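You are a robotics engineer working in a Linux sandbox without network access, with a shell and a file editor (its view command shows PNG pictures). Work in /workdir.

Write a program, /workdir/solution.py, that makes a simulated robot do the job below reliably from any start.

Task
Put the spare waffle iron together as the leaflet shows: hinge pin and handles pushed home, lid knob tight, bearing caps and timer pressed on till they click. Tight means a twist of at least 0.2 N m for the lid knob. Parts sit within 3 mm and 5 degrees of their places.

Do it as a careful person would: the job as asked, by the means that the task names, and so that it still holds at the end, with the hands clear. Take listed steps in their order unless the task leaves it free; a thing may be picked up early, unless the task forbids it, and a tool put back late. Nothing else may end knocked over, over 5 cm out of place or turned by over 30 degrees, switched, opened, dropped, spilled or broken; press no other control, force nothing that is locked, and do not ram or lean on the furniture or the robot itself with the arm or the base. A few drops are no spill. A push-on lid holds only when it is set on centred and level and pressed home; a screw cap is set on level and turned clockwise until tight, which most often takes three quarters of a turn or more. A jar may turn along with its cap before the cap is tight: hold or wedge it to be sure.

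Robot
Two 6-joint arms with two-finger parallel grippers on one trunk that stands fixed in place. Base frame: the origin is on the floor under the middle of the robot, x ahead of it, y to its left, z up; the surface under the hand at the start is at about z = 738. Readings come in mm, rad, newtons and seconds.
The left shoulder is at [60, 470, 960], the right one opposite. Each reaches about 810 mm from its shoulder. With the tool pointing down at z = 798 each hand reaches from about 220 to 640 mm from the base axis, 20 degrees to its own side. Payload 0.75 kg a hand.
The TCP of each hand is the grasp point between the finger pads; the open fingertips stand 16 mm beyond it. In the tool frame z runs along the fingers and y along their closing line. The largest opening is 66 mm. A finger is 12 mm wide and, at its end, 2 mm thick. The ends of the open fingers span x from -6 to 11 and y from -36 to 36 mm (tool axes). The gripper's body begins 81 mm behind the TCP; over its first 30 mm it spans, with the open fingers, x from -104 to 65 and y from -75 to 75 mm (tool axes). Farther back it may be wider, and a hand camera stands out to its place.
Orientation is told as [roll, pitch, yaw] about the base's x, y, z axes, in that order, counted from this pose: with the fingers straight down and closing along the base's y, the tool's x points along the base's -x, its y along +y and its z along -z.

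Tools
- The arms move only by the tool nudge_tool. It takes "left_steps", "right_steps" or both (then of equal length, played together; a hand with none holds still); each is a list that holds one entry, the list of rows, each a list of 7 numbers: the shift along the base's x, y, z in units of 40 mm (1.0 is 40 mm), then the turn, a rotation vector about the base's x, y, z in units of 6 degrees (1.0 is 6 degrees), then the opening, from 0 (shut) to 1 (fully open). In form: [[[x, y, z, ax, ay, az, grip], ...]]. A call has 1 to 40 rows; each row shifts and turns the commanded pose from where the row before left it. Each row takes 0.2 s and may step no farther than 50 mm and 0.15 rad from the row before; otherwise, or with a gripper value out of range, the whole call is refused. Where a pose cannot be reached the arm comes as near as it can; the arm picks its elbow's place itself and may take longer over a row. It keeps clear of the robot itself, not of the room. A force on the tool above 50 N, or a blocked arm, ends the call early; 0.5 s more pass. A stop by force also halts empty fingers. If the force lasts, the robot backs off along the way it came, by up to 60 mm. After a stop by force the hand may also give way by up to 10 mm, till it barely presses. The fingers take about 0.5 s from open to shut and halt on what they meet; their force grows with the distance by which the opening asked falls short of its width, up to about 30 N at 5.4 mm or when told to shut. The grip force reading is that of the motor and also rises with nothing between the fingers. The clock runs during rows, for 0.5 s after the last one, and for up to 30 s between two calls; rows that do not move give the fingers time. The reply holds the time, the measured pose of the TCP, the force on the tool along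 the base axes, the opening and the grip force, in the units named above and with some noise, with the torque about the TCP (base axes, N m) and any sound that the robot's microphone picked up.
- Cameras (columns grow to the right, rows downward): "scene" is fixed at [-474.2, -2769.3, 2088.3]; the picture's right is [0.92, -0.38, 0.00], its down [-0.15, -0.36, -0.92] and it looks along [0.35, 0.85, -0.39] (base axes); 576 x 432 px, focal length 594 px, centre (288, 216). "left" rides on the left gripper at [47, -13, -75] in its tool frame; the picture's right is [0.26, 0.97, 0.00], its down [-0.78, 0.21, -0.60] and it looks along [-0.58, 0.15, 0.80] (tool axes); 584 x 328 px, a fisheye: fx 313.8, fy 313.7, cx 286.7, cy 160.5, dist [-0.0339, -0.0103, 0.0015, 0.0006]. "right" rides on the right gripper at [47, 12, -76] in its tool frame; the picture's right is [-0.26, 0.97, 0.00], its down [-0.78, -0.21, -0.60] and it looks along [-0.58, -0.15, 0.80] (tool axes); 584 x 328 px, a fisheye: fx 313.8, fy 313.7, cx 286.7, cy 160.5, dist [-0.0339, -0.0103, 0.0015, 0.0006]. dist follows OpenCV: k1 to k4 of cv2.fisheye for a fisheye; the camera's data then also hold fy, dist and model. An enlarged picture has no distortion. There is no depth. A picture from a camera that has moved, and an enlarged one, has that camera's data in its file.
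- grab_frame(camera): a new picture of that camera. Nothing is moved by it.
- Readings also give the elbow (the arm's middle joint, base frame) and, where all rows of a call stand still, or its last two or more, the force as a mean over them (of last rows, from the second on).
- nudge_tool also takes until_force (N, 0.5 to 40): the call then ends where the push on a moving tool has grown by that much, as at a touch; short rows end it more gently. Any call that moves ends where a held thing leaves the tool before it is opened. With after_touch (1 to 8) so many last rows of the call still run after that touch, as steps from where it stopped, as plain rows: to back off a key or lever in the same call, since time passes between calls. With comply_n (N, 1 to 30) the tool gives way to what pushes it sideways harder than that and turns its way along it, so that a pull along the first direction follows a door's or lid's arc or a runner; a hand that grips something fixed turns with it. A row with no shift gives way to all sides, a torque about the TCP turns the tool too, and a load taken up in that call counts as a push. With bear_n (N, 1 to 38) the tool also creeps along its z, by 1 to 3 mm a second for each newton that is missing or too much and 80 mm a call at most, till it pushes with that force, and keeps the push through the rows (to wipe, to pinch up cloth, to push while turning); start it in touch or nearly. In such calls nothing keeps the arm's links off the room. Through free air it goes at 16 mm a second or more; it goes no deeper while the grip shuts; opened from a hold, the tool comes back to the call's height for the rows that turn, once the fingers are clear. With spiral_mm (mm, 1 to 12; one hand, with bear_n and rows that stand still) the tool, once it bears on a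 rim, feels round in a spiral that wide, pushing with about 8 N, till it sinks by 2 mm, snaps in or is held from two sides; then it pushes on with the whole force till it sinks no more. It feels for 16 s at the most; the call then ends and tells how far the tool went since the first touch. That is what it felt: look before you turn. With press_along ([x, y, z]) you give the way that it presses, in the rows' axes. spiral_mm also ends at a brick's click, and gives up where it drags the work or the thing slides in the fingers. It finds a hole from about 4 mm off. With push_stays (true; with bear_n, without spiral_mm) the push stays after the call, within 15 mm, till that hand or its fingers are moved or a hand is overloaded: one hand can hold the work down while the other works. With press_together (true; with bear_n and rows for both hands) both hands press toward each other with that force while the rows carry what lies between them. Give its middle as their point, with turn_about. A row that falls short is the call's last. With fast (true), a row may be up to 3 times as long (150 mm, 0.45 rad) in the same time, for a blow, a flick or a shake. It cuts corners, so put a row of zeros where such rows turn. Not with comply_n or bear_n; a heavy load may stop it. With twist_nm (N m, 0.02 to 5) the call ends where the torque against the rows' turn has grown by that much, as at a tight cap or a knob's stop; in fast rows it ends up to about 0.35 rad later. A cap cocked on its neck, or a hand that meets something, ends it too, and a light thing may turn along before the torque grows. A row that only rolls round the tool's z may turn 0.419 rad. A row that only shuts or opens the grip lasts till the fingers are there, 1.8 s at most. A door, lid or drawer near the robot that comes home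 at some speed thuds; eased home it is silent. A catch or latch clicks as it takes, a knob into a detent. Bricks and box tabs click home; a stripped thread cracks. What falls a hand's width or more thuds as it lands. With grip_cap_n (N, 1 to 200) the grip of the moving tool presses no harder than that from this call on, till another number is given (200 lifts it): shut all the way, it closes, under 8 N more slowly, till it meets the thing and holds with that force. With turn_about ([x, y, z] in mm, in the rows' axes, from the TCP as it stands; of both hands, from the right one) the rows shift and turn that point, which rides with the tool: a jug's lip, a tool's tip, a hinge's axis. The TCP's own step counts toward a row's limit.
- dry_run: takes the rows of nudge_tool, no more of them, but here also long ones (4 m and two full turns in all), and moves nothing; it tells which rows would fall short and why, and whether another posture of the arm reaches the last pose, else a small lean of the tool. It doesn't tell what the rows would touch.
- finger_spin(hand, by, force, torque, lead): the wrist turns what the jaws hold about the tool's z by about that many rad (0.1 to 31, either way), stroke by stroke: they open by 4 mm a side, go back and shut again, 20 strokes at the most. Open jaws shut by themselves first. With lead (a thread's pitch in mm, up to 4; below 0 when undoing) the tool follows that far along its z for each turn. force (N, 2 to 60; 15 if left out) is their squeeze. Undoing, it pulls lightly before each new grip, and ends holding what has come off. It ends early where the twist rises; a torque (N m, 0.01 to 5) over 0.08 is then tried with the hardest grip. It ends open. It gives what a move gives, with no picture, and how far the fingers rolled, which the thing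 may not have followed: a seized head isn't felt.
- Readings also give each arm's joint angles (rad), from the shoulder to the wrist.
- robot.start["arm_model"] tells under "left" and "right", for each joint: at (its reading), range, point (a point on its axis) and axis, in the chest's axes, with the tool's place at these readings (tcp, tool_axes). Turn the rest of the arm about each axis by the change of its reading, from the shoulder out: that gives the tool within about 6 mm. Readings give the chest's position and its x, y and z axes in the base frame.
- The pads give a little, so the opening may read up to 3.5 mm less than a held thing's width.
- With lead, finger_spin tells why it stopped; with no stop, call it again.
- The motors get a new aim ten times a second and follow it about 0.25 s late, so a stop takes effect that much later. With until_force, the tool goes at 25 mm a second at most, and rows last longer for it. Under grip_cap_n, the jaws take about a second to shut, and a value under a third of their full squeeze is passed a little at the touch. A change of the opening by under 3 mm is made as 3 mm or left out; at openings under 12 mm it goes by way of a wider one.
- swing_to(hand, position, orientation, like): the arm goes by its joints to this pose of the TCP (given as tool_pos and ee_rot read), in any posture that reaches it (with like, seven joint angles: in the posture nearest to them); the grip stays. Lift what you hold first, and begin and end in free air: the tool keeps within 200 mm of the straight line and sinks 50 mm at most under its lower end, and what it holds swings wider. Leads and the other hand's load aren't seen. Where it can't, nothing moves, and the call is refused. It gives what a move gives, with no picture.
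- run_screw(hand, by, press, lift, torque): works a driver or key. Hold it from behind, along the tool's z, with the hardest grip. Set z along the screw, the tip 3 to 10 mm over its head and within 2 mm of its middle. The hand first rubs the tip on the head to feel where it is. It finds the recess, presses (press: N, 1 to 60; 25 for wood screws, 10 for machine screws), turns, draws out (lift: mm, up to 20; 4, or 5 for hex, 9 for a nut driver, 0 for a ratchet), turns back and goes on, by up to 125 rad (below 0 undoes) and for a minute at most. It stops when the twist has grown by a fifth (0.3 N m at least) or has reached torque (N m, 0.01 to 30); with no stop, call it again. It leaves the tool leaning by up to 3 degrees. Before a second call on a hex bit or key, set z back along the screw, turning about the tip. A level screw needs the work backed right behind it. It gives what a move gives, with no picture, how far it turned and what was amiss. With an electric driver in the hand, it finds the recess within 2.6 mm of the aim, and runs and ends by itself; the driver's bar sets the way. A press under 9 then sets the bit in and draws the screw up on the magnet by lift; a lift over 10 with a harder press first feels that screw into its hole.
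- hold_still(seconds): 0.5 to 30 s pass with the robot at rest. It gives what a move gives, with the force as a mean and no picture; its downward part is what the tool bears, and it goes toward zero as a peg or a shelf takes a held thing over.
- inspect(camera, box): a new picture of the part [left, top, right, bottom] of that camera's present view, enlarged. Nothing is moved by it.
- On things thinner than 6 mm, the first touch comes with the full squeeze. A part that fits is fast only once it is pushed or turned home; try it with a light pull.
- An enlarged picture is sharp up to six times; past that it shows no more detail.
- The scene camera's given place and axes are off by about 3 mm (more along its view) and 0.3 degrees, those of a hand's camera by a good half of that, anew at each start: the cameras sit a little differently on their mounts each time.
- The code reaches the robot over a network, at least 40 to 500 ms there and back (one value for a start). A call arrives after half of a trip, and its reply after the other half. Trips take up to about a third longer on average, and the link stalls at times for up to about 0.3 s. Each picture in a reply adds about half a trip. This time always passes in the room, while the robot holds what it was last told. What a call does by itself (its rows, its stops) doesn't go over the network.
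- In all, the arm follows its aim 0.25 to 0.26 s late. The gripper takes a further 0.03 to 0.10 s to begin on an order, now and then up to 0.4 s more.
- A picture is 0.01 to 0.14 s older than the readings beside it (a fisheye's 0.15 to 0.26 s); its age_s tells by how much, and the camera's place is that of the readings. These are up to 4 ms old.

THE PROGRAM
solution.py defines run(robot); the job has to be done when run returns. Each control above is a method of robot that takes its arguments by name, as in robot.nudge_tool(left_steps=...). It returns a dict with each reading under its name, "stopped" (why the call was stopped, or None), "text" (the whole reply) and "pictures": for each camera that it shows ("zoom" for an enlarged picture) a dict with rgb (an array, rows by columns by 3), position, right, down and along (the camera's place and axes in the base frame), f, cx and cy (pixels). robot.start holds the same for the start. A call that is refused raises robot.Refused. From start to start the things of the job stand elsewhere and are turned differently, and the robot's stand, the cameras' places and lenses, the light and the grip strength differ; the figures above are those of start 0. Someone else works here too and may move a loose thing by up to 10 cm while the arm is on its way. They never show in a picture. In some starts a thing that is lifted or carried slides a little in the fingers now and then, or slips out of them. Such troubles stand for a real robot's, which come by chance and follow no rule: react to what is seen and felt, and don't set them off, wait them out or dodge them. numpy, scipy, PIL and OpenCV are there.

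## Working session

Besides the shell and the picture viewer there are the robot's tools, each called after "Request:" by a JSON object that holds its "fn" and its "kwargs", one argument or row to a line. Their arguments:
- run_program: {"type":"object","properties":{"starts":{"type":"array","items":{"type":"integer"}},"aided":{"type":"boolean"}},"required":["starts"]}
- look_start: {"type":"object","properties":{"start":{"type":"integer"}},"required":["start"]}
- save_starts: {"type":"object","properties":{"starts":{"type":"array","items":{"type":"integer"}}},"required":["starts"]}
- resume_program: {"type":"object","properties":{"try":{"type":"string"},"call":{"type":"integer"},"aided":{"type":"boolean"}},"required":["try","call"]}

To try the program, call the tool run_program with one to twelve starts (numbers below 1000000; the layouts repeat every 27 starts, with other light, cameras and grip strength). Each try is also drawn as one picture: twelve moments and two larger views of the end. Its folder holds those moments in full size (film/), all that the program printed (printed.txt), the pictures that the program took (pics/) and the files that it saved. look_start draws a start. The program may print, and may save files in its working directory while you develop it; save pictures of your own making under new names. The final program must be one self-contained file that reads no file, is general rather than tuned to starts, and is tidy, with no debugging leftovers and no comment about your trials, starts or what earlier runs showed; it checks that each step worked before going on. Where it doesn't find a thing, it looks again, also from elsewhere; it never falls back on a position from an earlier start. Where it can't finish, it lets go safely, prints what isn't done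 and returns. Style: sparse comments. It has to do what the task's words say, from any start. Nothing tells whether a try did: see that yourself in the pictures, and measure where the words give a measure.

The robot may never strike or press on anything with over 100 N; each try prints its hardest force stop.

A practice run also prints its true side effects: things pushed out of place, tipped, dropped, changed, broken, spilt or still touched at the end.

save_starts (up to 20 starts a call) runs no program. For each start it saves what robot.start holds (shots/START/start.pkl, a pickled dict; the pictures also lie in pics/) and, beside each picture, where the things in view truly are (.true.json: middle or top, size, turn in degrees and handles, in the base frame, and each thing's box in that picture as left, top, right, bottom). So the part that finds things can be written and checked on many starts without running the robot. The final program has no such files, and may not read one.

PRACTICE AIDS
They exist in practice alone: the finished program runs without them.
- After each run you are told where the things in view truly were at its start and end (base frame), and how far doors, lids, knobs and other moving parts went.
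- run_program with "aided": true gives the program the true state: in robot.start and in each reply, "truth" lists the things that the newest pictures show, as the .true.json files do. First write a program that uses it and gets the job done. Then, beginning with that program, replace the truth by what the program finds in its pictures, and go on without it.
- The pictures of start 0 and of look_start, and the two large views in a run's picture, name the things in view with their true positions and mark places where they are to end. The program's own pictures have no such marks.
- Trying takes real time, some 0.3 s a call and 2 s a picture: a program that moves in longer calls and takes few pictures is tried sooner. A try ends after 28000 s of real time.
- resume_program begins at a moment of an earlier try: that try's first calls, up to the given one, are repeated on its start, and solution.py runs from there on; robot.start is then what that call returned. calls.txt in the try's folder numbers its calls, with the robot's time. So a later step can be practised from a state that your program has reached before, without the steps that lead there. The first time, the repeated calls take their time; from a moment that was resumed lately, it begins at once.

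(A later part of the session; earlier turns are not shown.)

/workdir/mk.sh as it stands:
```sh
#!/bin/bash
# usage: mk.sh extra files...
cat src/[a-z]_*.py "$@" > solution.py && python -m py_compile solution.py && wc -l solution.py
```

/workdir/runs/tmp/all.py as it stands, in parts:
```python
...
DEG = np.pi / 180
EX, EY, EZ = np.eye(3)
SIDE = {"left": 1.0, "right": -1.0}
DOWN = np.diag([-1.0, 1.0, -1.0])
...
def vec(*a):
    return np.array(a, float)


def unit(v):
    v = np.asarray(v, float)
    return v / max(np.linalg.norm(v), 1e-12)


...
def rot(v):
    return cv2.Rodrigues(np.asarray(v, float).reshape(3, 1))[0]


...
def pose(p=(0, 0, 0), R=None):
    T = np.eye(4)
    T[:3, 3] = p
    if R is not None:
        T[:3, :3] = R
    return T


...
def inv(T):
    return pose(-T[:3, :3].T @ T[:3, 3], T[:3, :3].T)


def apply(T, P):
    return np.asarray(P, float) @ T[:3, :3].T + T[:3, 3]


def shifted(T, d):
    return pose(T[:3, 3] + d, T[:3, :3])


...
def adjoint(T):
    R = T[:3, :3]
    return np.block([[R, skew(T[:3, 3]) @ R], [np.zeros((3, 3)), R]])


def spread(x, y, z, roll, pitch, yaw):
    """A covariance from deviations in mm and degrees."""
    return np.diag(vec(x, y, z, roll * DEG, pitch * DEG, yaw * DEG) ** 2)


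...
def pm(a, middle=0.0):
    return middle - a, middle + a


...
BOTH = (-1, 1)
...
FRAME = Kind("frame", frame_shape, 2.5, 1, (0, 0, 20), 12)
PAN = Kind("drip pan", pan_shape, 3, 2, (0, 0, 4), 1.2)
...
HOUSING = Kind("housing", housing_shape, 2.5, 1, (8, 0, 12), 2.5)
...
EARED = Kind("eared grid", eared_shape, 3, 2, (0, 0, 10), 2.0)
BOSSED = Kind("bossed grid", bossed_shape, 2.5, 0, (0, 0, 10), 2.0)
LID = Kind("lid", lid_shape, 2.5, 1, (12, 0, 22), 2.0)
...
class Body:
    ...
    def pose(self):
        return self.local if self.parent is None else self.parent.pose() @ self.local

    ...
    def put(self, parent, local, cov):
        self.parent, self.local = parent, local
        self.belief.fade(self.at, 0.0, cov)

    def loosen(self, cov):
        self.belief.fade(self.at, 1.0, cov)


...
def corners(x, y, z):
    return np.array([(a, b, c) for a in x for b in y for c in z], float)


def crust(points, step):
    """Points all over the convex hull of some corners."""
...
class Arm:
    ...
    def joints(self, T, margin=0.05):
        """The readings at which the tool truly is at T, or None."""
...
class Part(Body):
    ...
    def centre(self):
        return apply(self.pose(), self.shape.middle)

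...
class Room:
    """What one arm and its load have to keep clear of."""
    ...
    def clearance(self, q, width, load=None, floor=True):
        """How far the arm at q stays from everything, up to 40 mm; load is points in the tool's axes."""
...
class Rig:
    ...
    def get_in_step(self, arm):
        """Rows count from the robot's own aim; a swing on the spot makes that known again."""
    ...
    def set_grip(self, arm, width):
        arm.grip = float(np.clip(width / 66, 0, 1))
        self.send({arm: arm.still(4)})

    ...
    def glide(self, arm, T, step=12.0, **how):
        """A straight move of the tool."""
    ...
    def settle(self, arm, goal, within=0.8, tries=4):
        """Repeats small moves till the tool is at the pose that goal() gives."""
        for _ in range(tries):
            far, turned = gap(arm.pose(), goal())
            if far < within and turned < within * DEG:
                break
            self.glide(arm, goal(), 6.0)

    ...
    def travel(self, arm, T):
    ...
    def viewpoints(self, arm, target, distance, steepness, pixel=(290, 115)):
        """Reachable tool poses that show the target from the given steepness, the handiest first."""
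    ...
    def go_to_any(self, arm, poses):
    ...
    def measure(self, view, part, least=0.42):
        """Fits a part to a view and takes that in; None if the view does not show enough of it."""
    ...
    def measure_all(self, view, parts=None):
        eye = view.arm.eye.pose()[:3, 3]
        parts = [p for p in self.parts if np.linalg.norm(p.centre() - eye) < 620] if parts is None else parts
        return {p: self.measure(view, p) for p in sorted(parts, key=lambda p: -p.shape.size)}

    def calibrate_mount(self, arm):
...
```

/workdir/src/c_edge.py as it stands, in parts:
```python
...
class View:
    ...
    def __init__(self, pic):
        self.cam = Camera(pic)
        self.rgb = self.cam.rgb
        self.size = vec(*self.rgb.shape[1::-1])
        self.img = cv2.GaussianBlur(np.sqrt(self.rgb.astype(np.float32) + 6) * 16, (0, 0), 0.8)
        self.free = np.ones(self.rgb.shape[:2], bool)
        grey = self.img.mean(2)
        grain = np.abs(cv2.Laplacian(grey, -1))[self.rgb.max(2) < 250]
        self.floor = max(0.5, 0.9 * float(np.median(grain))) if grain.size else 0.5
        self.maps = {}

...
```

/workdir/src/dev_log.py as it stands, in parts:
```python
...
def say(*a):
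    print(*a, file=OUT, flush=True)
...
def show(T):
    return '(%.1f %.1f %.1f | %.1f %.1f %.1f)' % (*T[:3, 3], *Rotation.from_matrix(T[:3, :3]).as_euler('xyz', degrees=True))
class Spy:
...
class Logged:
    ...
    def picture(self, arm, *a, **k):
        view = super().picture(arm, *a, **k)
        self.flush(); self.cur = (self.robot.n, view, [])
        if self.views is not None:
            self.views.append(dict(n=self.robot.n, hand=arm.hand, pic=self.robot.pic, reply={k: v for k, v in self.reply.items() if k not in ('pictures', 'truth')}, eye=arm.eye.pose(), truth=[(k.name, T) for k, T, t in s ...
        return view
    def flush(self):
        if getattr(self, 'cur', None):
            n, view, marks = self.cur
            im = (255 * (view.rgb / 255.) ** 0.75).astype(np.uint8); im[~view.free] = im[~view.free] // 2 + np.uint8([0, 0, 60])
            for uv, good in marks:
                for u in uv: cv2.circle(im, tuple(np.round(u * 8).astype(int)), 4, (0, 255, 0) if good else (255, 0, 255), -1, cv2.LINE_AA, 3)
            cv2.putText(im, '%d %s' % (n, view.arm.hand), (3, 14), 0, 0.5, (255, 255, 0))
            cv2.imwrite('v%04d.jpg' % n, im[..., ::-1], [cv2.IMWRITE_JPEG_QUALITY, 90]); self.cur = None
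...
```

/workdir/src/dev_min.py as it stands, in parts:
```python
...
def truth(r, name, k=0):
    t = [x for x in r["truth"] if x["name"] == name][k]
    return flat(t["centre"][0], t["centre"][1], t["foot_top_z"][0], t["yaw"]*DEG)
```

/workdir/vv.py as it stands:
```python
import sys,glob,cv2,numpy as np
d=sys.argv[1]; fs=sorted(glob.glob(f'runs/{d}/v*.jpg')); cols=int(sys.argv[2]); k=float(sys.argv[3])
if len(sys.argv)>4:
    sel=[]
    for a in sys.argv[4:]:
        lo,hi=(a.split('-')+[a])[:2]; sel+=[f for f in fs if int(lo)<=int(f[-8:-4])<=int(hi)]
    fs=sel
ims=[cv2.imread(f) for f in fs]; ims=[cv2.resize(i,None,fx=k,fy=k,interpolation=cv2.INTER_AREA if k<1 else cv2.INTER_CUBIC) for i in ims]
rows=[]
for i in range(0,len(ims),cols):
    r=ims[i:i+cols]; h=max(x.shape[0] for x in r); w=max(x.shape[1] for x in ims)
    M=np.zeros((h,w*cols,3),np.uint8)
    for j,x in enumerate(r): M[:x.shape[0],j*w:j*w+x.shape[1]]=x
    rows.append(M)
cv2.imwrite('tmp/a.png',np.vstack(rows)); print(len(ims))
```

```bash
cd /workdir; sed "s|np.sqrt(self.rgb.astype(np.float32) + 6) \* 16|((self.rgb.astype(np.float32) + 6) / 256) ** 0.8 * 256|" tmp/c0.py > src/c_edge.py
cat > src/i_hands.py <<'E'


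# ---------------------------------------------------------------- taking hold

PAD = vec(3, 0, 9)
LYING = spread(1.5, 1.5, 0, 0, 0, 1.5)


class Grip:
    """A pose of the tool in a part's axes, with the width that it meets."""

    def __init__(self, point, closing, approach, width, cost, play=8.0):
        R = np.array([np.cross(closing, approach), closing, approach]).T
        self.T, self.width, self.cost = pose(point - R @ PAD, R), width, cost
        self.opening = min(66.0, width + 2 * play)


def grips_at(point, closing, width, cost=0.0, play=8.0):
    closing = unit(closing)
    return [Grip(vec(*point), k * closing, rot(closing * a) @ -EZ, width, cost, play)
            for a in np.arange(-90, 91, 10) * DEG for k in BOTH]
E
cat > exp9.py <<'E'

class Dev(Logged, Rig):
    def choose(self, arm, part, grips):
        room, found = Room(self, arm), []
        for g in grips:
            T = part.pose() @ g.T
            q, p = arm.joints(T, 0.08), arm.joints(shifted(T, 45 * EZ), 0.03)
            if q is not None and p is not None:
                found.append((g.cost + np.arccos(-T[2, 2]) + 0.15 * abs(q[5]) + 0.2 * abs(q[3]), g, q))
        for cost, g, q in sorted(found, key=lambda f: f[0]):
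            c = room.clearance(q, g.opening)
            if c > 1.0:
                say('  grip cost %.2f clear %.1f' % (cost, c), show(part.pose() @ g.T), q)
                return g
        say('  no grip', len(found))

    def trial(self, arm, part, grips, tag):
        say('=====', tag, 'call', self.robot.n)
        g = self.choose(arm, part, grips)
        if g is None: return
        goal = lambda: part.pose() @ g.T
        back = lambda d: shifted(goal(), d * EZ)
        other = self.other(arm)
        self.travel(arm, back(45))
        self.go_to_any(other, self.viewpoints(other, part.centre(), 480, (30, 40, 22)))
        part.loosen(LYING * 4)
        self.measure_all(self.picture(arm))
        self.measure(self.picture(arm, goal()[:3, 3], 120), part)
        self.set_grip(arm, g.opening)
        self.glide(arm, back(22)); self.settle(arm, lambda: back(22), 1.0)
        self.glide(arm, goal(), 6)
        say('  at grasp', show(inv(goal()) @ arm.pose()), arm.force)
        self.set_grip(arm, 0)
        say('  width', arm.width, 'force', self.reply[arm.hand + '_grasp_force'], show(inv(goal()) @ arm.pose()), arm.force)
        was = part.pose(); local = inv(arm.pose()) @ was
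        part.put(arm, local, spread(2, 2, 2, 1, 1, 2)); arm.held = part; part.borne = part.kind.weight
        start = arm.pose()
        for h in (20, 45, 70):
            try: self.glide(arm, shifted(start, h * EZ), 5)
            except Trouble: break
            A = adjoint(inv(part.local) @ pose(PAD, part.local[:3, :3]))
            part.loosen(A @ spread(1, 1, 1, 4, 4, 1) @ A.T)
            self.measure(self.picture(arm), part)
            self.measure(self.picture(other, part.centre(), 330), part)
            say('  lifted', h, 'off', (arm.pose()[:3, 3] - start[:3, 3] - h * EZ), 'in hand', show(inv(local) @ part.local), 'width', arm.width, arm.force, self.reply[arm.hand + '_moment'], 'truth', [(t['centre'], t['tilt']) for k, T, t in self.robot.truth if k is part.kind])
        self.picture(other, apply(arm.pose(), PAD), 90)
        self.glide(arm, shifted(start, 30 * EZ), 6); part.borne = 0
        self.glide(arm, start, 4)
        self.set_grip(arm, g.opening); arm.held = None
        part.put(self.table, inv(self.table.pose()) @ was, spread(4, 4, .15, .05, .05, 3))
        self.glide(arm, shifted(start, 45 * EZ))
        self.set_grip(arm, 66)
        self.measure(self.picture(arm), part)

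def run(robot):
    w = Dev(Spy(robot)); w.views = []
    zt = w.robot.truth[0][1][2, 3]
    for k, T, t in w.robot.truth:
        w.parts.append(Part(w.belief, k, w.table, shifted(T, (0, 0, -zt)), spread(3, 3, 0.15, 0.05, 0.05, 1)))
    P = {p.kind: p for p in w.parts}
    w.leaflet = apply(P[FRAME].pose(), crust(corners(pm(260), (135, 345), (0, 275)), 12.0))
    for arm in w.arms:
        w.get_in_step(arm)
    for arm in w.arms:
        w.travel(arm, pose((280, 480 * SIDE[arm.hand], 1030), DOWN))
    for arm in w.arms:
        w.calibrate_mount(arm)
    for arm, spots in ((w.right, ((600, -170), (380, -150), (690, -640), (390, -560))), (w.left, ((600, -100), (380, -80), (400, 230), (680, 380)))):
        for spot in spots:
            w.go_to_any(arm, w.viewpoints(arm, vec(*spot, 740), 450, (70, 60, 50), (290, 150)))
            w.measure_all(w.picture(arm))
        w.travel(arm, pose((280, 480 * SIDE[arm.hand], 1030), DOWN))
    ring = lambda r, z, width, angles: sum((grips_at((r * np.cos(a * DEG), r * np.sin(a * DEG), z), (np.cos(a * DEG), np.sin(a * DEG), 0), width) for a in angles), [])
    tests = [(w.right, PAN, grips_at((0, 88.5, 23), EY, 3) + grips_at((0, -88.5, 23), EY, 3), 'pan tab'),
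             (w.right, PAN, grips_at((99, 0, 11.5), EX, 2) + grips_at((-99, 0, 11.5), EX, 2), 'pan wall'),
             (w.right, LID, grips_at((48, 0, 43), EY, 22.6), 'lid clip'),
             (w.left, HOUSING, ring(92.2, 15, 5.5, (-25, 25)), 'housing rim'),
             (w.left, HOUSING, grips_at((108, 0, 15), EY, 22), 'housing stem'),
             (w.left, EARED, ring(84, 19.5, 6, (0, 180, 30, 150, -30, -150)), 'eared rim'),
             (w.left, EARED, grips_at((0, 0, 18.5), EX, 12.3, play=2.5) + grips_at((0, 0, 18.5), EY, 12.3, play=2.5), 'eared stud'),
             (w.left, BOSSED, sum((grips_at((0, 0, 25), (np.cos(a), np.sin(a), 0), 22) for a in np.arange(12) * 15 * DEG), []), 'boss')]
    for arm, kind, grips, tag in tests:
        try:
            w.trial(arm, P[kind], grips, tag)
        except Trouble as e:
            say('TROUBLE', e)
    w.flush()
    pickle.dump(w.views, open("views.pkl", "wb"))
E
./mk.sh src/dev_log.py exp9.py
```

```text
1581 solution.py
```

Request:
{"fn": "run_program", "kwargs": {
  "starts": [16],
  "aided": true
}}

```text
start 16: the program ran to its end; ended at 449 s after 240 calls; force stops 2, the hardest at 50 N; side effects: none; picture: runs/013_start16/film.png
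truly, at the start (base frame, mm): waffle iron frame middle [616.0, -162.0, 799.0], turned -94.0 degrees; drip pan middle [598.0, -672.0, 763.0], turned -3.0 degrees; bearing block middle [408.0, -106.0, 767.0], turned 27.0 degrees; bearing block middle [337.0, -53.0, 767.0], turned -94.0 degrees; iron housing middle [391.0, 234.0, 771.0], turned -96.0 degrees; eared waffle grid middle [636.0, 134.0, 759.0], turned -93.0 degrees; bossed waffle grid middle [756.0, 351.0, 776.0], turned 146.0 degrees; iron lid middle [350.0, -552.0, 770.0], turned -92.0 degrees; hinge pin middle [434.0, -305.0, 757.0], turned -112.0 degrees; iron handle middle [507.0, -428.0, 757.0], turned -63.0 degrees; iron handle middle [664.0, -429.0, 757.0], turned 78.0 degrees; bearing cap middle [325.0, -242.0, 765.0], turned 76.0 degrees; bearing cap middle [340.0, -106.0, 765.0], turned -103.0 degrees; lid knob middle [311.0, -162.0, 757.0], turned -68.0 degrees; clip-on timer middle [386.0, -179.0, 757.0], turned 143.0 degrees
truly, at the end (base frame, mm): waffle iron frame middle [616.0, -162.0, 799.0], turned -94.0 degrees; drip pan middle [597.0, -674.0, 763.0], turned -4.0 degrees; bearing block middle [408.0, -106.0, 767.0], turned 27.0 degrees; bearing block middle [337.0, -53.0, 767.0], turned -94.0 degrees; iron housing middle [387.0, 227.0, 771.0], turned -97.0 degrees; eared waffle grid middle [719.0, 142.0, 760.0], turned -93.0 degrees; bossed waffle grid middle [757.0, 352.0, 776.0], turned 144.0 degrees; iron lid middle [351.0, -553.0, 770.0], turned -92.0 degrees; hinge pin middle [434.0, -305.0, 757.0], turned -112.0 degrees; iron handle middle [507.0, -428.0, 757.0], turned -63.0 degrees; iron handle middle [664.0, -429.0, 757.0], turned 78.0 degrees; bearing cap middle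 [325.0, -242.0, 765.0], turned 76.0 degrees; bearing cap middle [340.0, -106.0, 765.0], turned -103.0 degrees; lid knob middle [311.0, -162.0, 757.0], turned -68.0 degrees; clip-on timer middle [386.0, -179.0, 757.0], turned 143.0 degrees; high chair tray middle [841.0, 734.0, 676.0], turned to -0.0 degrees (shut 0.0, open 95.0)
truly, parts that move: high chair tray turns from 0 (shut) to 95 (open) degrees: -0 at the start, -0 to -0 on the way, -0 at the end
```

```bash
cd /workdir; sed -n '/=====/,$p' runs/013_start16/out.txt | awk '/=====/{n=0} /^    v/{n++; if($0 !~ /BAD/ && !f) next} /at grasp/{f=1} /=====/{f=0} {print}' | cut -c1-200
```

```text
===== pan tab call 30
  grip cost 0.04 clear 8.1 (605.8 -584.8 775.4 | -180.0 0.0 176.7) [-0.18  0.96  0.98 -0.06  1.23 -0.22]
  at grasp (0.3 -0.9 -3.5 | 0.1 0.0 -0.3) [ 1.52 -0.01  3.75]
  width 3.6 force 32.7 (0.1 0.2 -3.0 | -0.0 -0.1 -0.4) [ 3.4  -0.33  4.68]
    v41 r drip pan      ok  m0.70 n109 s 6.3 d(1.3 0.1 -3.8 | -1.5 -2.9 -0.0) err [ 1.96 -1.35 -2.56] -0.5
  lifted 20 off [-2.35 -0.4  -7.39] in hand (1.2 0.2 -3.6 | -1.4 -2.9 -0.0) width 3.6 [  9.52  -1.71 -10.35] [0.14, -0.27, 0.04] truth [([596.0, -674.0, 774.0], 1)]
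    v44 r drip pan      ok  m0.62 n112 s 1.0 d(-0.2 -0.0 0.3 | 0.5 0.8 0.0) err [ 1.61 -1.21 -2.39] -0.8
  lifted 45 off [-1.16 -0.31 -0.42] in hand (1.0 0.2 -3.3 | -1.0 -2.1 0.0) width 3.6 [ 5.16 -0.83 -9.89] [0.12, -0.2, 0.01] truth [([597.0, -674.0, 806.0], 1)]
    v47 r drip pan      ok  m0.69 n114 s 1.1 d(0.2 -0.2 -0.9 | -0.2 -0.8 -0.1) err [ 2.72 -1.78 -2.74] -0.6
  lifted 70 off [0.72 0.31 1.2 ] in hand (1.2 0.0 -4.1 | -1.1 -3.0 -0.0) width 3.6 [ 9.66 -1.94 -9.48] [0.13, -0.23, 0.04] truth [([599.0, -673.0, 832.0], 2)]
    v55 r drip pan      ok  m0.66 n372 s 0.3 d(-1.2 -0.4 -0.3 | 0.0 -0.0 -0.3) err [ 1.33 -2.33 -3.74] 0.1
===== pan wall call 55
  grip cost 0.18 clear 2.7 (499.4 -671.7 763.8 | 180.0 0.0 86.1) [-0.4   0.73  1.48 -0.06  0.95  1.15]
  at grasp (0.3 -0.2 -1.5 | 0.1 0.2 -0.3) [ 0.32 -0.08  6.51]
  width 2.5 force 32.7 (0.4 0.0 -1.4 | -0.0 0.1 -0.4) [ 1.15 -1.01  7.43]
    v68 r drip pan      ok  m0.77 n 54 s 4.9 d(2.9 -1.7 -4.9 | -3.5 2.3 -0.9) err [ 4.81 -3.57 -1.  ] -1.4
  lifted 20 off [-1.41  2.01 -4.82] in hand (2.8 -1.7 -4.8 | -3.5 2.3 -0.8) width 2.5 [  4.06  -2.36 -10.85] [-0.05, 0.09, -0.01] truth [([597.0, -672.0, 775.0], 2)]
    v71 r drip pan      ok  m0.75 n 55 s19.1 d(-1.4 -4.4 -11.0 | -7.3 4.9 0.0) err [ 2.53 -7.01 -8.36] -0.9
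  lifted 45 off [-0.63  1.27 -0.48] in hand (1.1 -5.0 -13.3 | -9.4 6.7 -1.1) width 2.5 [  2.43  -1.09 -11.03] [-0.04, 0.01, -0.03] truth [([598.0, -672.0, 803.0], 2)]
    v74 r drip pan      ok  m0.80 n 55 s 6.0 d(0.2 -1.8 0.4 | 1.3 -1.1 -0.1) err [ 2.65 -8.36 -8.14] -0.8
  lifted 70 off [-0.91  0.41 -0.82] in hand (1.3 -6.6 -12.6 | -8.1 5.6 -1.1) width 2.5 [  2.65  -0.62 -10.63] [-0.04, 0.03, -0.02] truth [([598.0, -673.0, 829.0], 2)]
    v82 r drip pan      ok  m0.63 n175 s 1.0 d(-0.1 -0.4 0.1 | -0.0 0.0 -0.3) err [ 3.52 -1.63 -2.96] -0.7
===== lid clip call 82
  grip cost 0.21 clear 1.7 (350.7 -541.3 796.1 | 180.0 0.0 88.4) [-0.21  0.22  2.29 -0.06  0.65  1.31]
  at grasp (-0.3 0.4 0.8 | 0.2 0.1 -0.0) [ 1.24 -0.36  4.68]
  width 23.8 force 33.1 (-0.5 0.3 1.0 | 0.2 -0.1 -0.1) [ 2.93 -0.72  4.92]
    v96 r lid           ok  m0.77 n216 s 0.2 d(-0.9 0.6 0.4 | -0.3 0.5 -0.2) err [ 1.68 -0.47 -0.26] -0.3
    v97 l lid           ok  m0.70 n280 s 4.6 d(-1.7 0.6 -0.9 | 0.5 -0.3 0.6) err [ 1.25  0.08 -0.42] 0.1
  lifted 20 off [-2.94  0.9  -1.73] in hand (-0.9 0.4 0.2 | -0.1 0.3 -0.1) width 23.8 [  1.18  -0.84 -16.18] [-0.38, -0.27, 0.0] truth [([347.0, -551.0, 788.0], 0)]
    v99 r lid           ok  m0.80 n215 s 0.1 d(0.1 0.0 0.2 | -0.2 0.2 -0.1) err [ 0.75  0.75 -0.06] 0.1
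    v100 l lid           ok  m0.70 n274 s 1.8 d(0.0 0.1 -0.5 | 0.3 -0.2 0.1) err [ 0.62  0.78 -0.47] 0.2
  lifted 45 off [0.46 0.71 0.26] in hand (-0.8 0.4 0.2 | -0.1 0.3 -0.1) width 23.8 [  1.81  -0.67 -16.03] [-0.38, -0.22, 0.01] truth [([351.0, -552.0, 815.0], 0)]
    v102 r lid           ok  m0.82 n218 s 0.0 d(-0.1 -0.0 0.3 | -0.1 0.1 0.0) err [ 0.58  0.73 -0.75] 0.1
    v103 l lid           ok  m0.70 n268 s 0.6 d(-0.0 -0.1 -0.2 | 0.1 -0.1 -0.1) err [ 0.54  0.73 -0.94] 0.1
  lifted 70 off [0.27 0.71 0.73] in hand (-0.8 0.4 0.3 | -0.1 0.3 -0.1) width 23.8 [  2.51   0.02 -15.76] [-0.35, -0.24, -0.03] truth [([351.0, -552.0, 840.0], 0)]
    v110 r lid           ok  m0.77 n326 s 0.6 d(0.4 0.7 0.5 | 0.0 -0.0 0.1) err [ 0.35 -0.17 -1.86] 0.2
===== housing rim call 110
  grip cost 0.05 clear 4.0 (349.1 195.1 769.1 | 180.0 0.0 148.8) [ 0.79  0.51  1.91 -0.05  0.69  0.24]
  at grasp (-1.3 0.4 -0.2 | -0.1 -0.2 -0.1) [ 0.53 -0.84  4.13]
  width 5.9 force 33.7 (-1.4 0.9 -0.2 | -0.1 -0.2 -1.0) [-0.22 -0.53  5.55]
    v123 l housing       ok  m0.74 n169 s 4.0 d(3.0 1.7 -11.3 | -3.0 -5.3 -0.9) err [-0.06 -2.05 16.38] -0.3
    v124 r housing       ok  m0.67 n323 s15.0 d(-3.8 -3.8 1.0 | -0.6 -0.2 0.1) err [-1.08 -1.02 16.04] -0.5
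  lifted 20 off [-1.97  3.49 -2.49] in hand (3.0 1.4 -11.2 | -3.2 -5.4 -0.9) width 6.7 [  1.43  -1.31 -15.49] [-0.61, 0.01, -0.06] truth [([390.0, 236.0, 783.0], 6)]
    v126 l housing       ok  m0.75 n241 s 5.1 d(2.0 0.1 -11.4 | -1.4 -6.2 0.2) err [-1.64 -4.62 39.68] -0.5
    v127 r housing       ok  m0.63 n293 s 8.4 d(-1.0 -0.5 -2.1 | -0.2 -0.4 0.0) err [-1.94 -4.34 39.33] -0.5
  lifted 45 off [-0.38  1.84 -0.52] in hand (6.1 0.6 -22.4 | -4.8 -11.7 -0.3) width 8.1 [  2.32  -1.9  -15.65] [-0.68, 0.03, -0.09] truth [([392.0, 234.0, 803.0], 13)]
    v129 l housing       ok  m0.74 n243 s 0.3 d(-0.2 0.2 -0.3 | 0.1 0.0 0.2) err [-1.66 -5.01 40.54] -0.4
    v130 r housing       ok  m0.61 n286 s 2.2 d(-0.5 -0.3 -0.5 | -0.2 -0.2 -0.0) err [-1.87 -4.83 40.49] -0.5
  lifted 70 off [ 1.27 -0.26  0.23] in hand (6.0 0.6 -22.7 | -4.9 -11.8 -0.2) width 8.1 [  2.33  -2.41 -15.73] [-0.62, 0.0, -0.1] truth [([393.0, 233.0, 829.0], 13)]
    v137 l housing       ok  m0.73 n348 s 1.6 d(3.0 -0.4 0.1 | -0.1 -0.0 -0.6) err [-1.89  1.58 -1.02] 0.1
===== housing stem call 137
  grip cost 0.14 clear 6.3 (380.7 162.1 770.0 | 180.0 -0.0 83.1) [ 0.79  0.61  1.7  -0.05  0.8  -0.9 ]
  at grasp (-0.8 -0.8 -0.7 | -0.2 -0.2 -0.1) [ 0.95 -1.59  3.62]
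  width 21.8 force 33.0 (-0.7 -0.8 -0.6 | -0.1 -0.2 -0.0) [0.12 0.04 5.46]
    v149 l housing       ok  m0.76 n312 s 1.3 d(1.8 -0.3 -8.3 | 0.9 -4.2 -0.1) err [-0.6  -1.57 13.77] 0.7
    v150 r housing       ok  m0.65 n304 s 8.2 d(-1.1 1.9 -2.2 | 0.7 -0.6 -0.3) err [ 0.43 -1.54 12.41] 0.5
  lifted 20 off [-0.32  2.59 -5.6 ] in hand (2.0 0.1 -9.3 | 1.5 -4.6 -0.2) width 21.8 [  1.41  -1.41 -13.45] [-0.49, -0.21, -0.01] truth [([389.0, 233.0, 781.0], 4)]
    v152 l housing       ok  m0.76 n302 s 3.6 d(2.8 -1.1 -12.9 | -0.7 -7.2 0.4) err [-1.08 -4.73 36.48] 0.6
    v153 r housing       ok  m0.58 n318 s 7.6 d(-0.5 1.3 -1.5 | 0.7 -0.2 -0.2) err [-0.38 -5.   35.43] 0.6
  lifted 45 off [0.28 0.53 1.22] in hand (6.1 -0.1 -22.8 | 1.4 -11.9 -0.1) width 21.8 [  2.92  -1.9  -13.54] [-0.42, -0.2, -0.1] truth [([389.0, 230.0, 803.0], 12)]
    v155 l housing       ok  m0.68 n280 s 5.2 d(-0.7 -2.3 0.5 | -5.5 -0.6 0.3) err [-2.98 -3.88 59.22] 0.2
    v156 r housing       BAD m0.38 n298 s25.8 d(0.8 -2.0 -2.1 | 0.6 -1.2 1.1) err [-2.98 -3.88 59.22] 0.2
  lifted 70 off [-0.22  0.73 -1.02] in hand (5.4 -2.4 -22.7 | -4.2 -12.5 0.2) width 21.6 [  2.64  -2.14 -13.49] [-0.59, -0.14, 0.03] truth [([389.0, 230.0, 820.0], 18)]
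    v163 l housing       ok  m0.80 n335 s 1.8 d(3.1 -2.3 0.1 | 0.0 0.0 -0.2) err [-0.13  1.   -0.94] 0.2
===== eared rim call 163
  grip cost 0.34 clear 2.5 (595.1 208.7 773.8 | 180.0 -0.0 27.3) [ 0.48  1.13  0.64 -0.04  1.33 -2.19]
    v166 l eared grid    BAD m0.39 n395 s17.4 d(-10.5 7.5 0.5 | 0.0 0.0 0.7) err [-76.62  -4.5   -1.7 ] -0.7
    v167 l eared grid    BAD m0.15 n313 s 2.5 d(2.5 1.9 0.3 | 0.1 0.0 -1.6) err [-76.62  -4.5   -1.7 ] -0.7
  at grasp (-0.2 -0.6 0.2 | -0.1 0.1 -0.1) [ 1.7  -0.46  3.38]
  width 0.0 force 26.1 (-0.8 -1.5 4.5 | 0.0 0.0 -0.1) [ 5.78 -2.75  2.25]
    v175 l eared grid    ok  m0.44 n303 s 9.8 d(-1.1 2.0 -10.8 | 3.1 7.3 4.0) err [-74.04  -4.15   7.5 ] 3.0
    v176 r eared grid    BAD m0.26 n384 s 4.1 d(0.5 -0.8 -0.6 | -0.7 -0.5 -0.1) err [-74.04  -4.15   7.5 ] 3.0
  lifted 20 off [ 0.66 -0.99 -0.72] in hand (-1.5 1.9 -10.4 | 3.0 7.4 3.9) width 0.0 [ 4.46 -1.93 -6.91] [-0.22, -0.22, 0.04] truth [([713.0, 140.0, 760.0], 0)]
    v178 l eared grid    BAD m0.39 n313 s 5.6 d(-0.3 2.2 -3.0 | -0.4 3.0 1.4) err [-74.18  -4.15  33.74] 3.0
    v179 r eared grid    BAD m0.32 n363 s 8.4 d(2.3 -4.2 1.0 | -9.8 -4.4 -0.4) err [-74.18  -4.15  33.74] 3.0
  lifted 45 off [ 0.57 -1.02  0.65] in hand (-1.5 1.9 -10.4 | 3.0 7.4 3.9) width 0.0 [ 3.77 -1.77 -6.15] [-0.21, -0.23, 0.0] truth [([713.0, 140.0, 760.0], 0)]
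    v181 l eared grid    BAD m0.41 n341 s11.6 d(-5.3 6.8 -10.8 | 6.4 12.8 2.6) err [-73.36  -4.14  62.97] 3.0
    v182 r eared grid    BAD m0.31 n354 s 9.9 d(3.4 -6.0 -6.9 | -13.8 -1.1 0.8) err [-73.36  -4.14  62.97] 3.0
  lifted 70 off [ 1.25 -1.04  4.77] in hand (-1.5 1.9 -10.4 | 3.0 7.4 3.9) width 0.0 [-1.07  0.26 -4.51] [-0.18, -0.2, 0.01] truth [([713.0, 140.0, 760.0], 0)]
    v189 l eared grid    BAD m0.38 n395 s 9.7 d(-9.7 7.7 0.8 | 0.1 0.0 1.0) err [-76.62  -4.5   -1.7 ] -0.7
===== eared stud call 189
  grip cost 0.96 clear 1.1 (629.3 135.8 770.1 | -180.0 -30.0 -2.7) [ 0.64  1.06  0.89 -0.44  0.74 -2.33]
    v192 l eared grid    BAD m0.34 n400 s 6.7 d(-10.1 7.7 0.4 | 0.0 0.0 0.6) err [-76.62  -4.5   -1.91] -0.7
    v193 l eared grid    BAD m0.40 n400 s11.0 d(-10.3 9.0 1.3 | 0.1 0.2 0.2) err [-76.62  -4.5   -1.92] -0.7
  at grasp (13.6 3.4 -11.1 | -0.8 1.7 -0.6) [-9.74  6.36 14.03]
  width 0.0 force 25.5 (12.9 7.1 -11.7 | -1.2 1.8 -0.2) [-10.77   6.56  12.28]
    v200 l eared grid    BAD m0.29 n272 s19.5 d(-13.3 -2.0 5.1 | -4.3 11.8 -3.0) err [-84.87  -2.55   4.37] -1.1
    v201 r eared grid    BAD m0.28 n375 s 3.9 d(-2.3 -1.7 4.5 | -2.8 0.2 -0.4) err [-84.87  -2.55   4.37] -1.1
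  lifted 20 off [ -1.5    2.37 -13.78] in hand (0.0 0.0 0.0 | 0.0 0.0 0.0) width 0.0 [10.75 -8.23 -7.17] [0.01, 0.0, 0.01] truth [([719.0, 141.0, 760.0], 0)]
    v203 l eared grid    BAD m0.39 n268 s11.2 d(2.2 2.9 -4.2 | -5.6 -0.2 0.7) err [-82.32  -3.01  41.41] -0.6
    v204 r eared grid    BAD m0.34 n360 s 2.7 d(1.7 -3.5 1.1 | -7.9 -0.3 -1.1) err [-82.32  -3.01  41.41] -0.6
  lifted 45 off [ 0.44  2.17 -1.72] in hand (0.0 0.0 0.0 | 0.0 0.0 0.0) width 0.0 [ 3.39 -2.15 -7.2 ] [-0.11, -0.22, -0.13] truth [([719.0, 141.0, 760.0], 0)]
    v206 l eared grid    BAD m0.33 n256 s 2.8 d(-3.2 3.0 -3.3 | 4.5 0.9 0.5) err [-81.72  -3.66  68.36] -0.5
    v207 r eared grid    BAD m0.33 n350 s 6.5 d(0.2 -7.3 1.1 | -14.3 1.7 -3.6) err [-81.72  -3.66  68.36] -0.5
  lifted 70 off [0.9  1.63 0.24] in hand (0.0 0.0 0.0 | 0.0 0.0 0.0) width 0.0 [ 3.57 -2.3  -6.75] [-0.12, -0.25, -0.08] truth [([719.0, 141.0, 760.0], 0)]
    v214 l eared grid    BAD m0.31 n399 s15.8 d(-13.4 -7.7 0.9 | 0.1 0.1 0.4) err [-82.62  -6.5   -1.92] 0.3
===== boss call 214
  grip cost 0.78 clear 2.3 (751.9 353.4 779.0 | -180.0 40.0 176.0) [ 0.21  1.07  0.9  -0.22  0.44  0.26]
  at grasp (0.4 0.0 0.6 | -0.0 0.2 0.1) [-13.71   3.33   4.77]
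  width 21.3 force 32.7 (0.1 -0.4 0.6 | 0.1 0.1 0.1) [-15.18   3.1    4.75]
    v226 l bossed grid   ok  m0.80 n134 s 0.3 d(-1.0 0.2 -0.6 | -0.5 1.1 0.1) err [-1.27  4.42 -1.46] -0.0
    v227 r bossed grid   ok  m0.74 n190 s12.7 d(-0.7 0.2 6.4 | -0.8 0.5 0.4) err [-0.91  3.91 -0.28] -0.0
  lifted 20 off [ -3.26   0.17 -17.81] in hand (-1.0 0.2 -0.5 | -0.6 1.3 0.4) width 21.3 [ 19.18  -4.66 -16.46] [-0.09, -0.5, -0.07] truth [([753.0, 351.0, 776.0], 0)]
   !! call 228 nudge_tool {'stopped': 'stopped in row 5 (left hand): the force on the tool passed its limit at 50 N (the readings are from after the stop); the commanded pose is now the measured one',
    v229 l bossed grid   ok  m0.80 n138 s 0.1 d(-0.1 -0.0 -0.1 | -0.2 0.4 -0.1) err [-1.26  3.53 -0.64] -0.0
    v230 r bossed grid   ok  m0.73 n199 s 3.4 d(0.8 1.6 1.3 | -0.3 0.2 0.7) err [-1.56  3.28 -0.48] -0.0
  lifted 45 off [ -4.58   0.56 -42.97] in hand (-1.0 0.2 -0.5 | -0.8 1.8 1.1) width 21.3 [-12.8   3.7  -0.3] [0.03, -0.6, -0.03] truth [([752.0, 352.0, 776.0], 0)]
   !! call 231 nudge_tool {'stopped': 'stopped in row 9 (left hand): the force on the tool passed its limit at 50 N (the readings are from after the stop); the commanded pose is now the measured one',
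    v232 l bossed grid   ok  m0.75 n141 s 0.8 d(-0.9 -0.4 -0.0 | -0.8 1.7 -0.2) err [-0.83  3.57 -1.32] 0.0
    v233 r bossed grid   ok  m0.74 n201 s 5.1 d(0.7 0.9 1.3 | -0.3 0.3 0.7) err [-1.04  3.51 -1.03] 0.0
  lifted 70 off [-11.7    1.71 -68.55] in hand (-1.7 -0.2 -0.3 | -1.6 3.6 1.5) width 21.3 [-11.1   2.2  -0.3] [0.06, -0.4, -0.03] truth [([744.0, 353.0, 776.0], 0)]
   !! call 235 nudge_tool {'stops so far': '2, the hardest at 50 N'}
   !! call 236 nudge_tool {'stops so far': '2, the hardest at 50 N'}
   !! call 237 nudge_tool {'stops so far': '2, the hardest at 50 N'}
   !! call 238 nudge_tool {'stops so far': '2, the hardest at 50 N'}
   !! call 239 nudge_tool {'stops so far': '2, the hardest at 50 N'}
    v240 l bossed grid   ok  m0.84 n161 s 0.4 d(-0.7 -0.3 0.4 | -0.0 0.0 -0.1) err [-0.81  2.99 -1.76] 0.0
```

```bash
cd /workdir; ls runs/013_start16/v0* | tr '\n' ' ' | sed 's|runs/013_start16/||g'; rm -f tmp/a.png; python vv.py 013_start16 3 1 104 130 131 156 157 230 233 234 47
```

```text
v0006.jpg v0008.jpg v0010.jpg v0012.jpg v0014.jpg v0016.jpg v0018.jpg v0020.jpg v0023.jpg v0025.jpg v0027.jpg v0029.jpg v0032.jpg v0033.jpg v0041.jpg v0042.jpg v0044.jpg v0045.jpg v0047.jpg v0048.jpg v0049.jpg v0055.jpg v0057.jpg v0058.jpg v0068.jpg v0069.jpg v0071.jpg v0072.jpg v0074.jpg v0075.jpg v0076.jpg v0082.jpg v0085.jpg v0086.jpg v0096.jpg v0097.jpg v0099.jpg v0100.jpg v0102.jpg v0103.jpg v0104.jpg v0110.jpg v0113.jpg v0114.jpg v0123.jpg v0124.jpg v0126.jpg v0127.jpg v0129.jpg v0130.jpg v0131.jpg v0137.jpg v0140.jpg v0141.jpg v0149.jpg v0150.jpg v0152.jpg v0153.jpg v0155.jpg v0156.jpg v0157.jpg v0163.jpg v0166.jpg v0167.jpg v0175.jpg v0176.jpg v0178.jpg v0179.jpg v0181.jpg v0182.jpg v0183.jpg v0189.jpg v0192.jpg v0193.jpg v0200.jpg v0201.jpg v0203.jpg v0204.jpg v0206.jpg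 v0207.jpg v0208.jpg v0214.jpg v0218.jpg v0219.jpg v0226.jpg v0227.jpg v0229.jpg v0230.jpg v0232.jpg v0233.jpg v0234.jpg v0240.jpg 9
```

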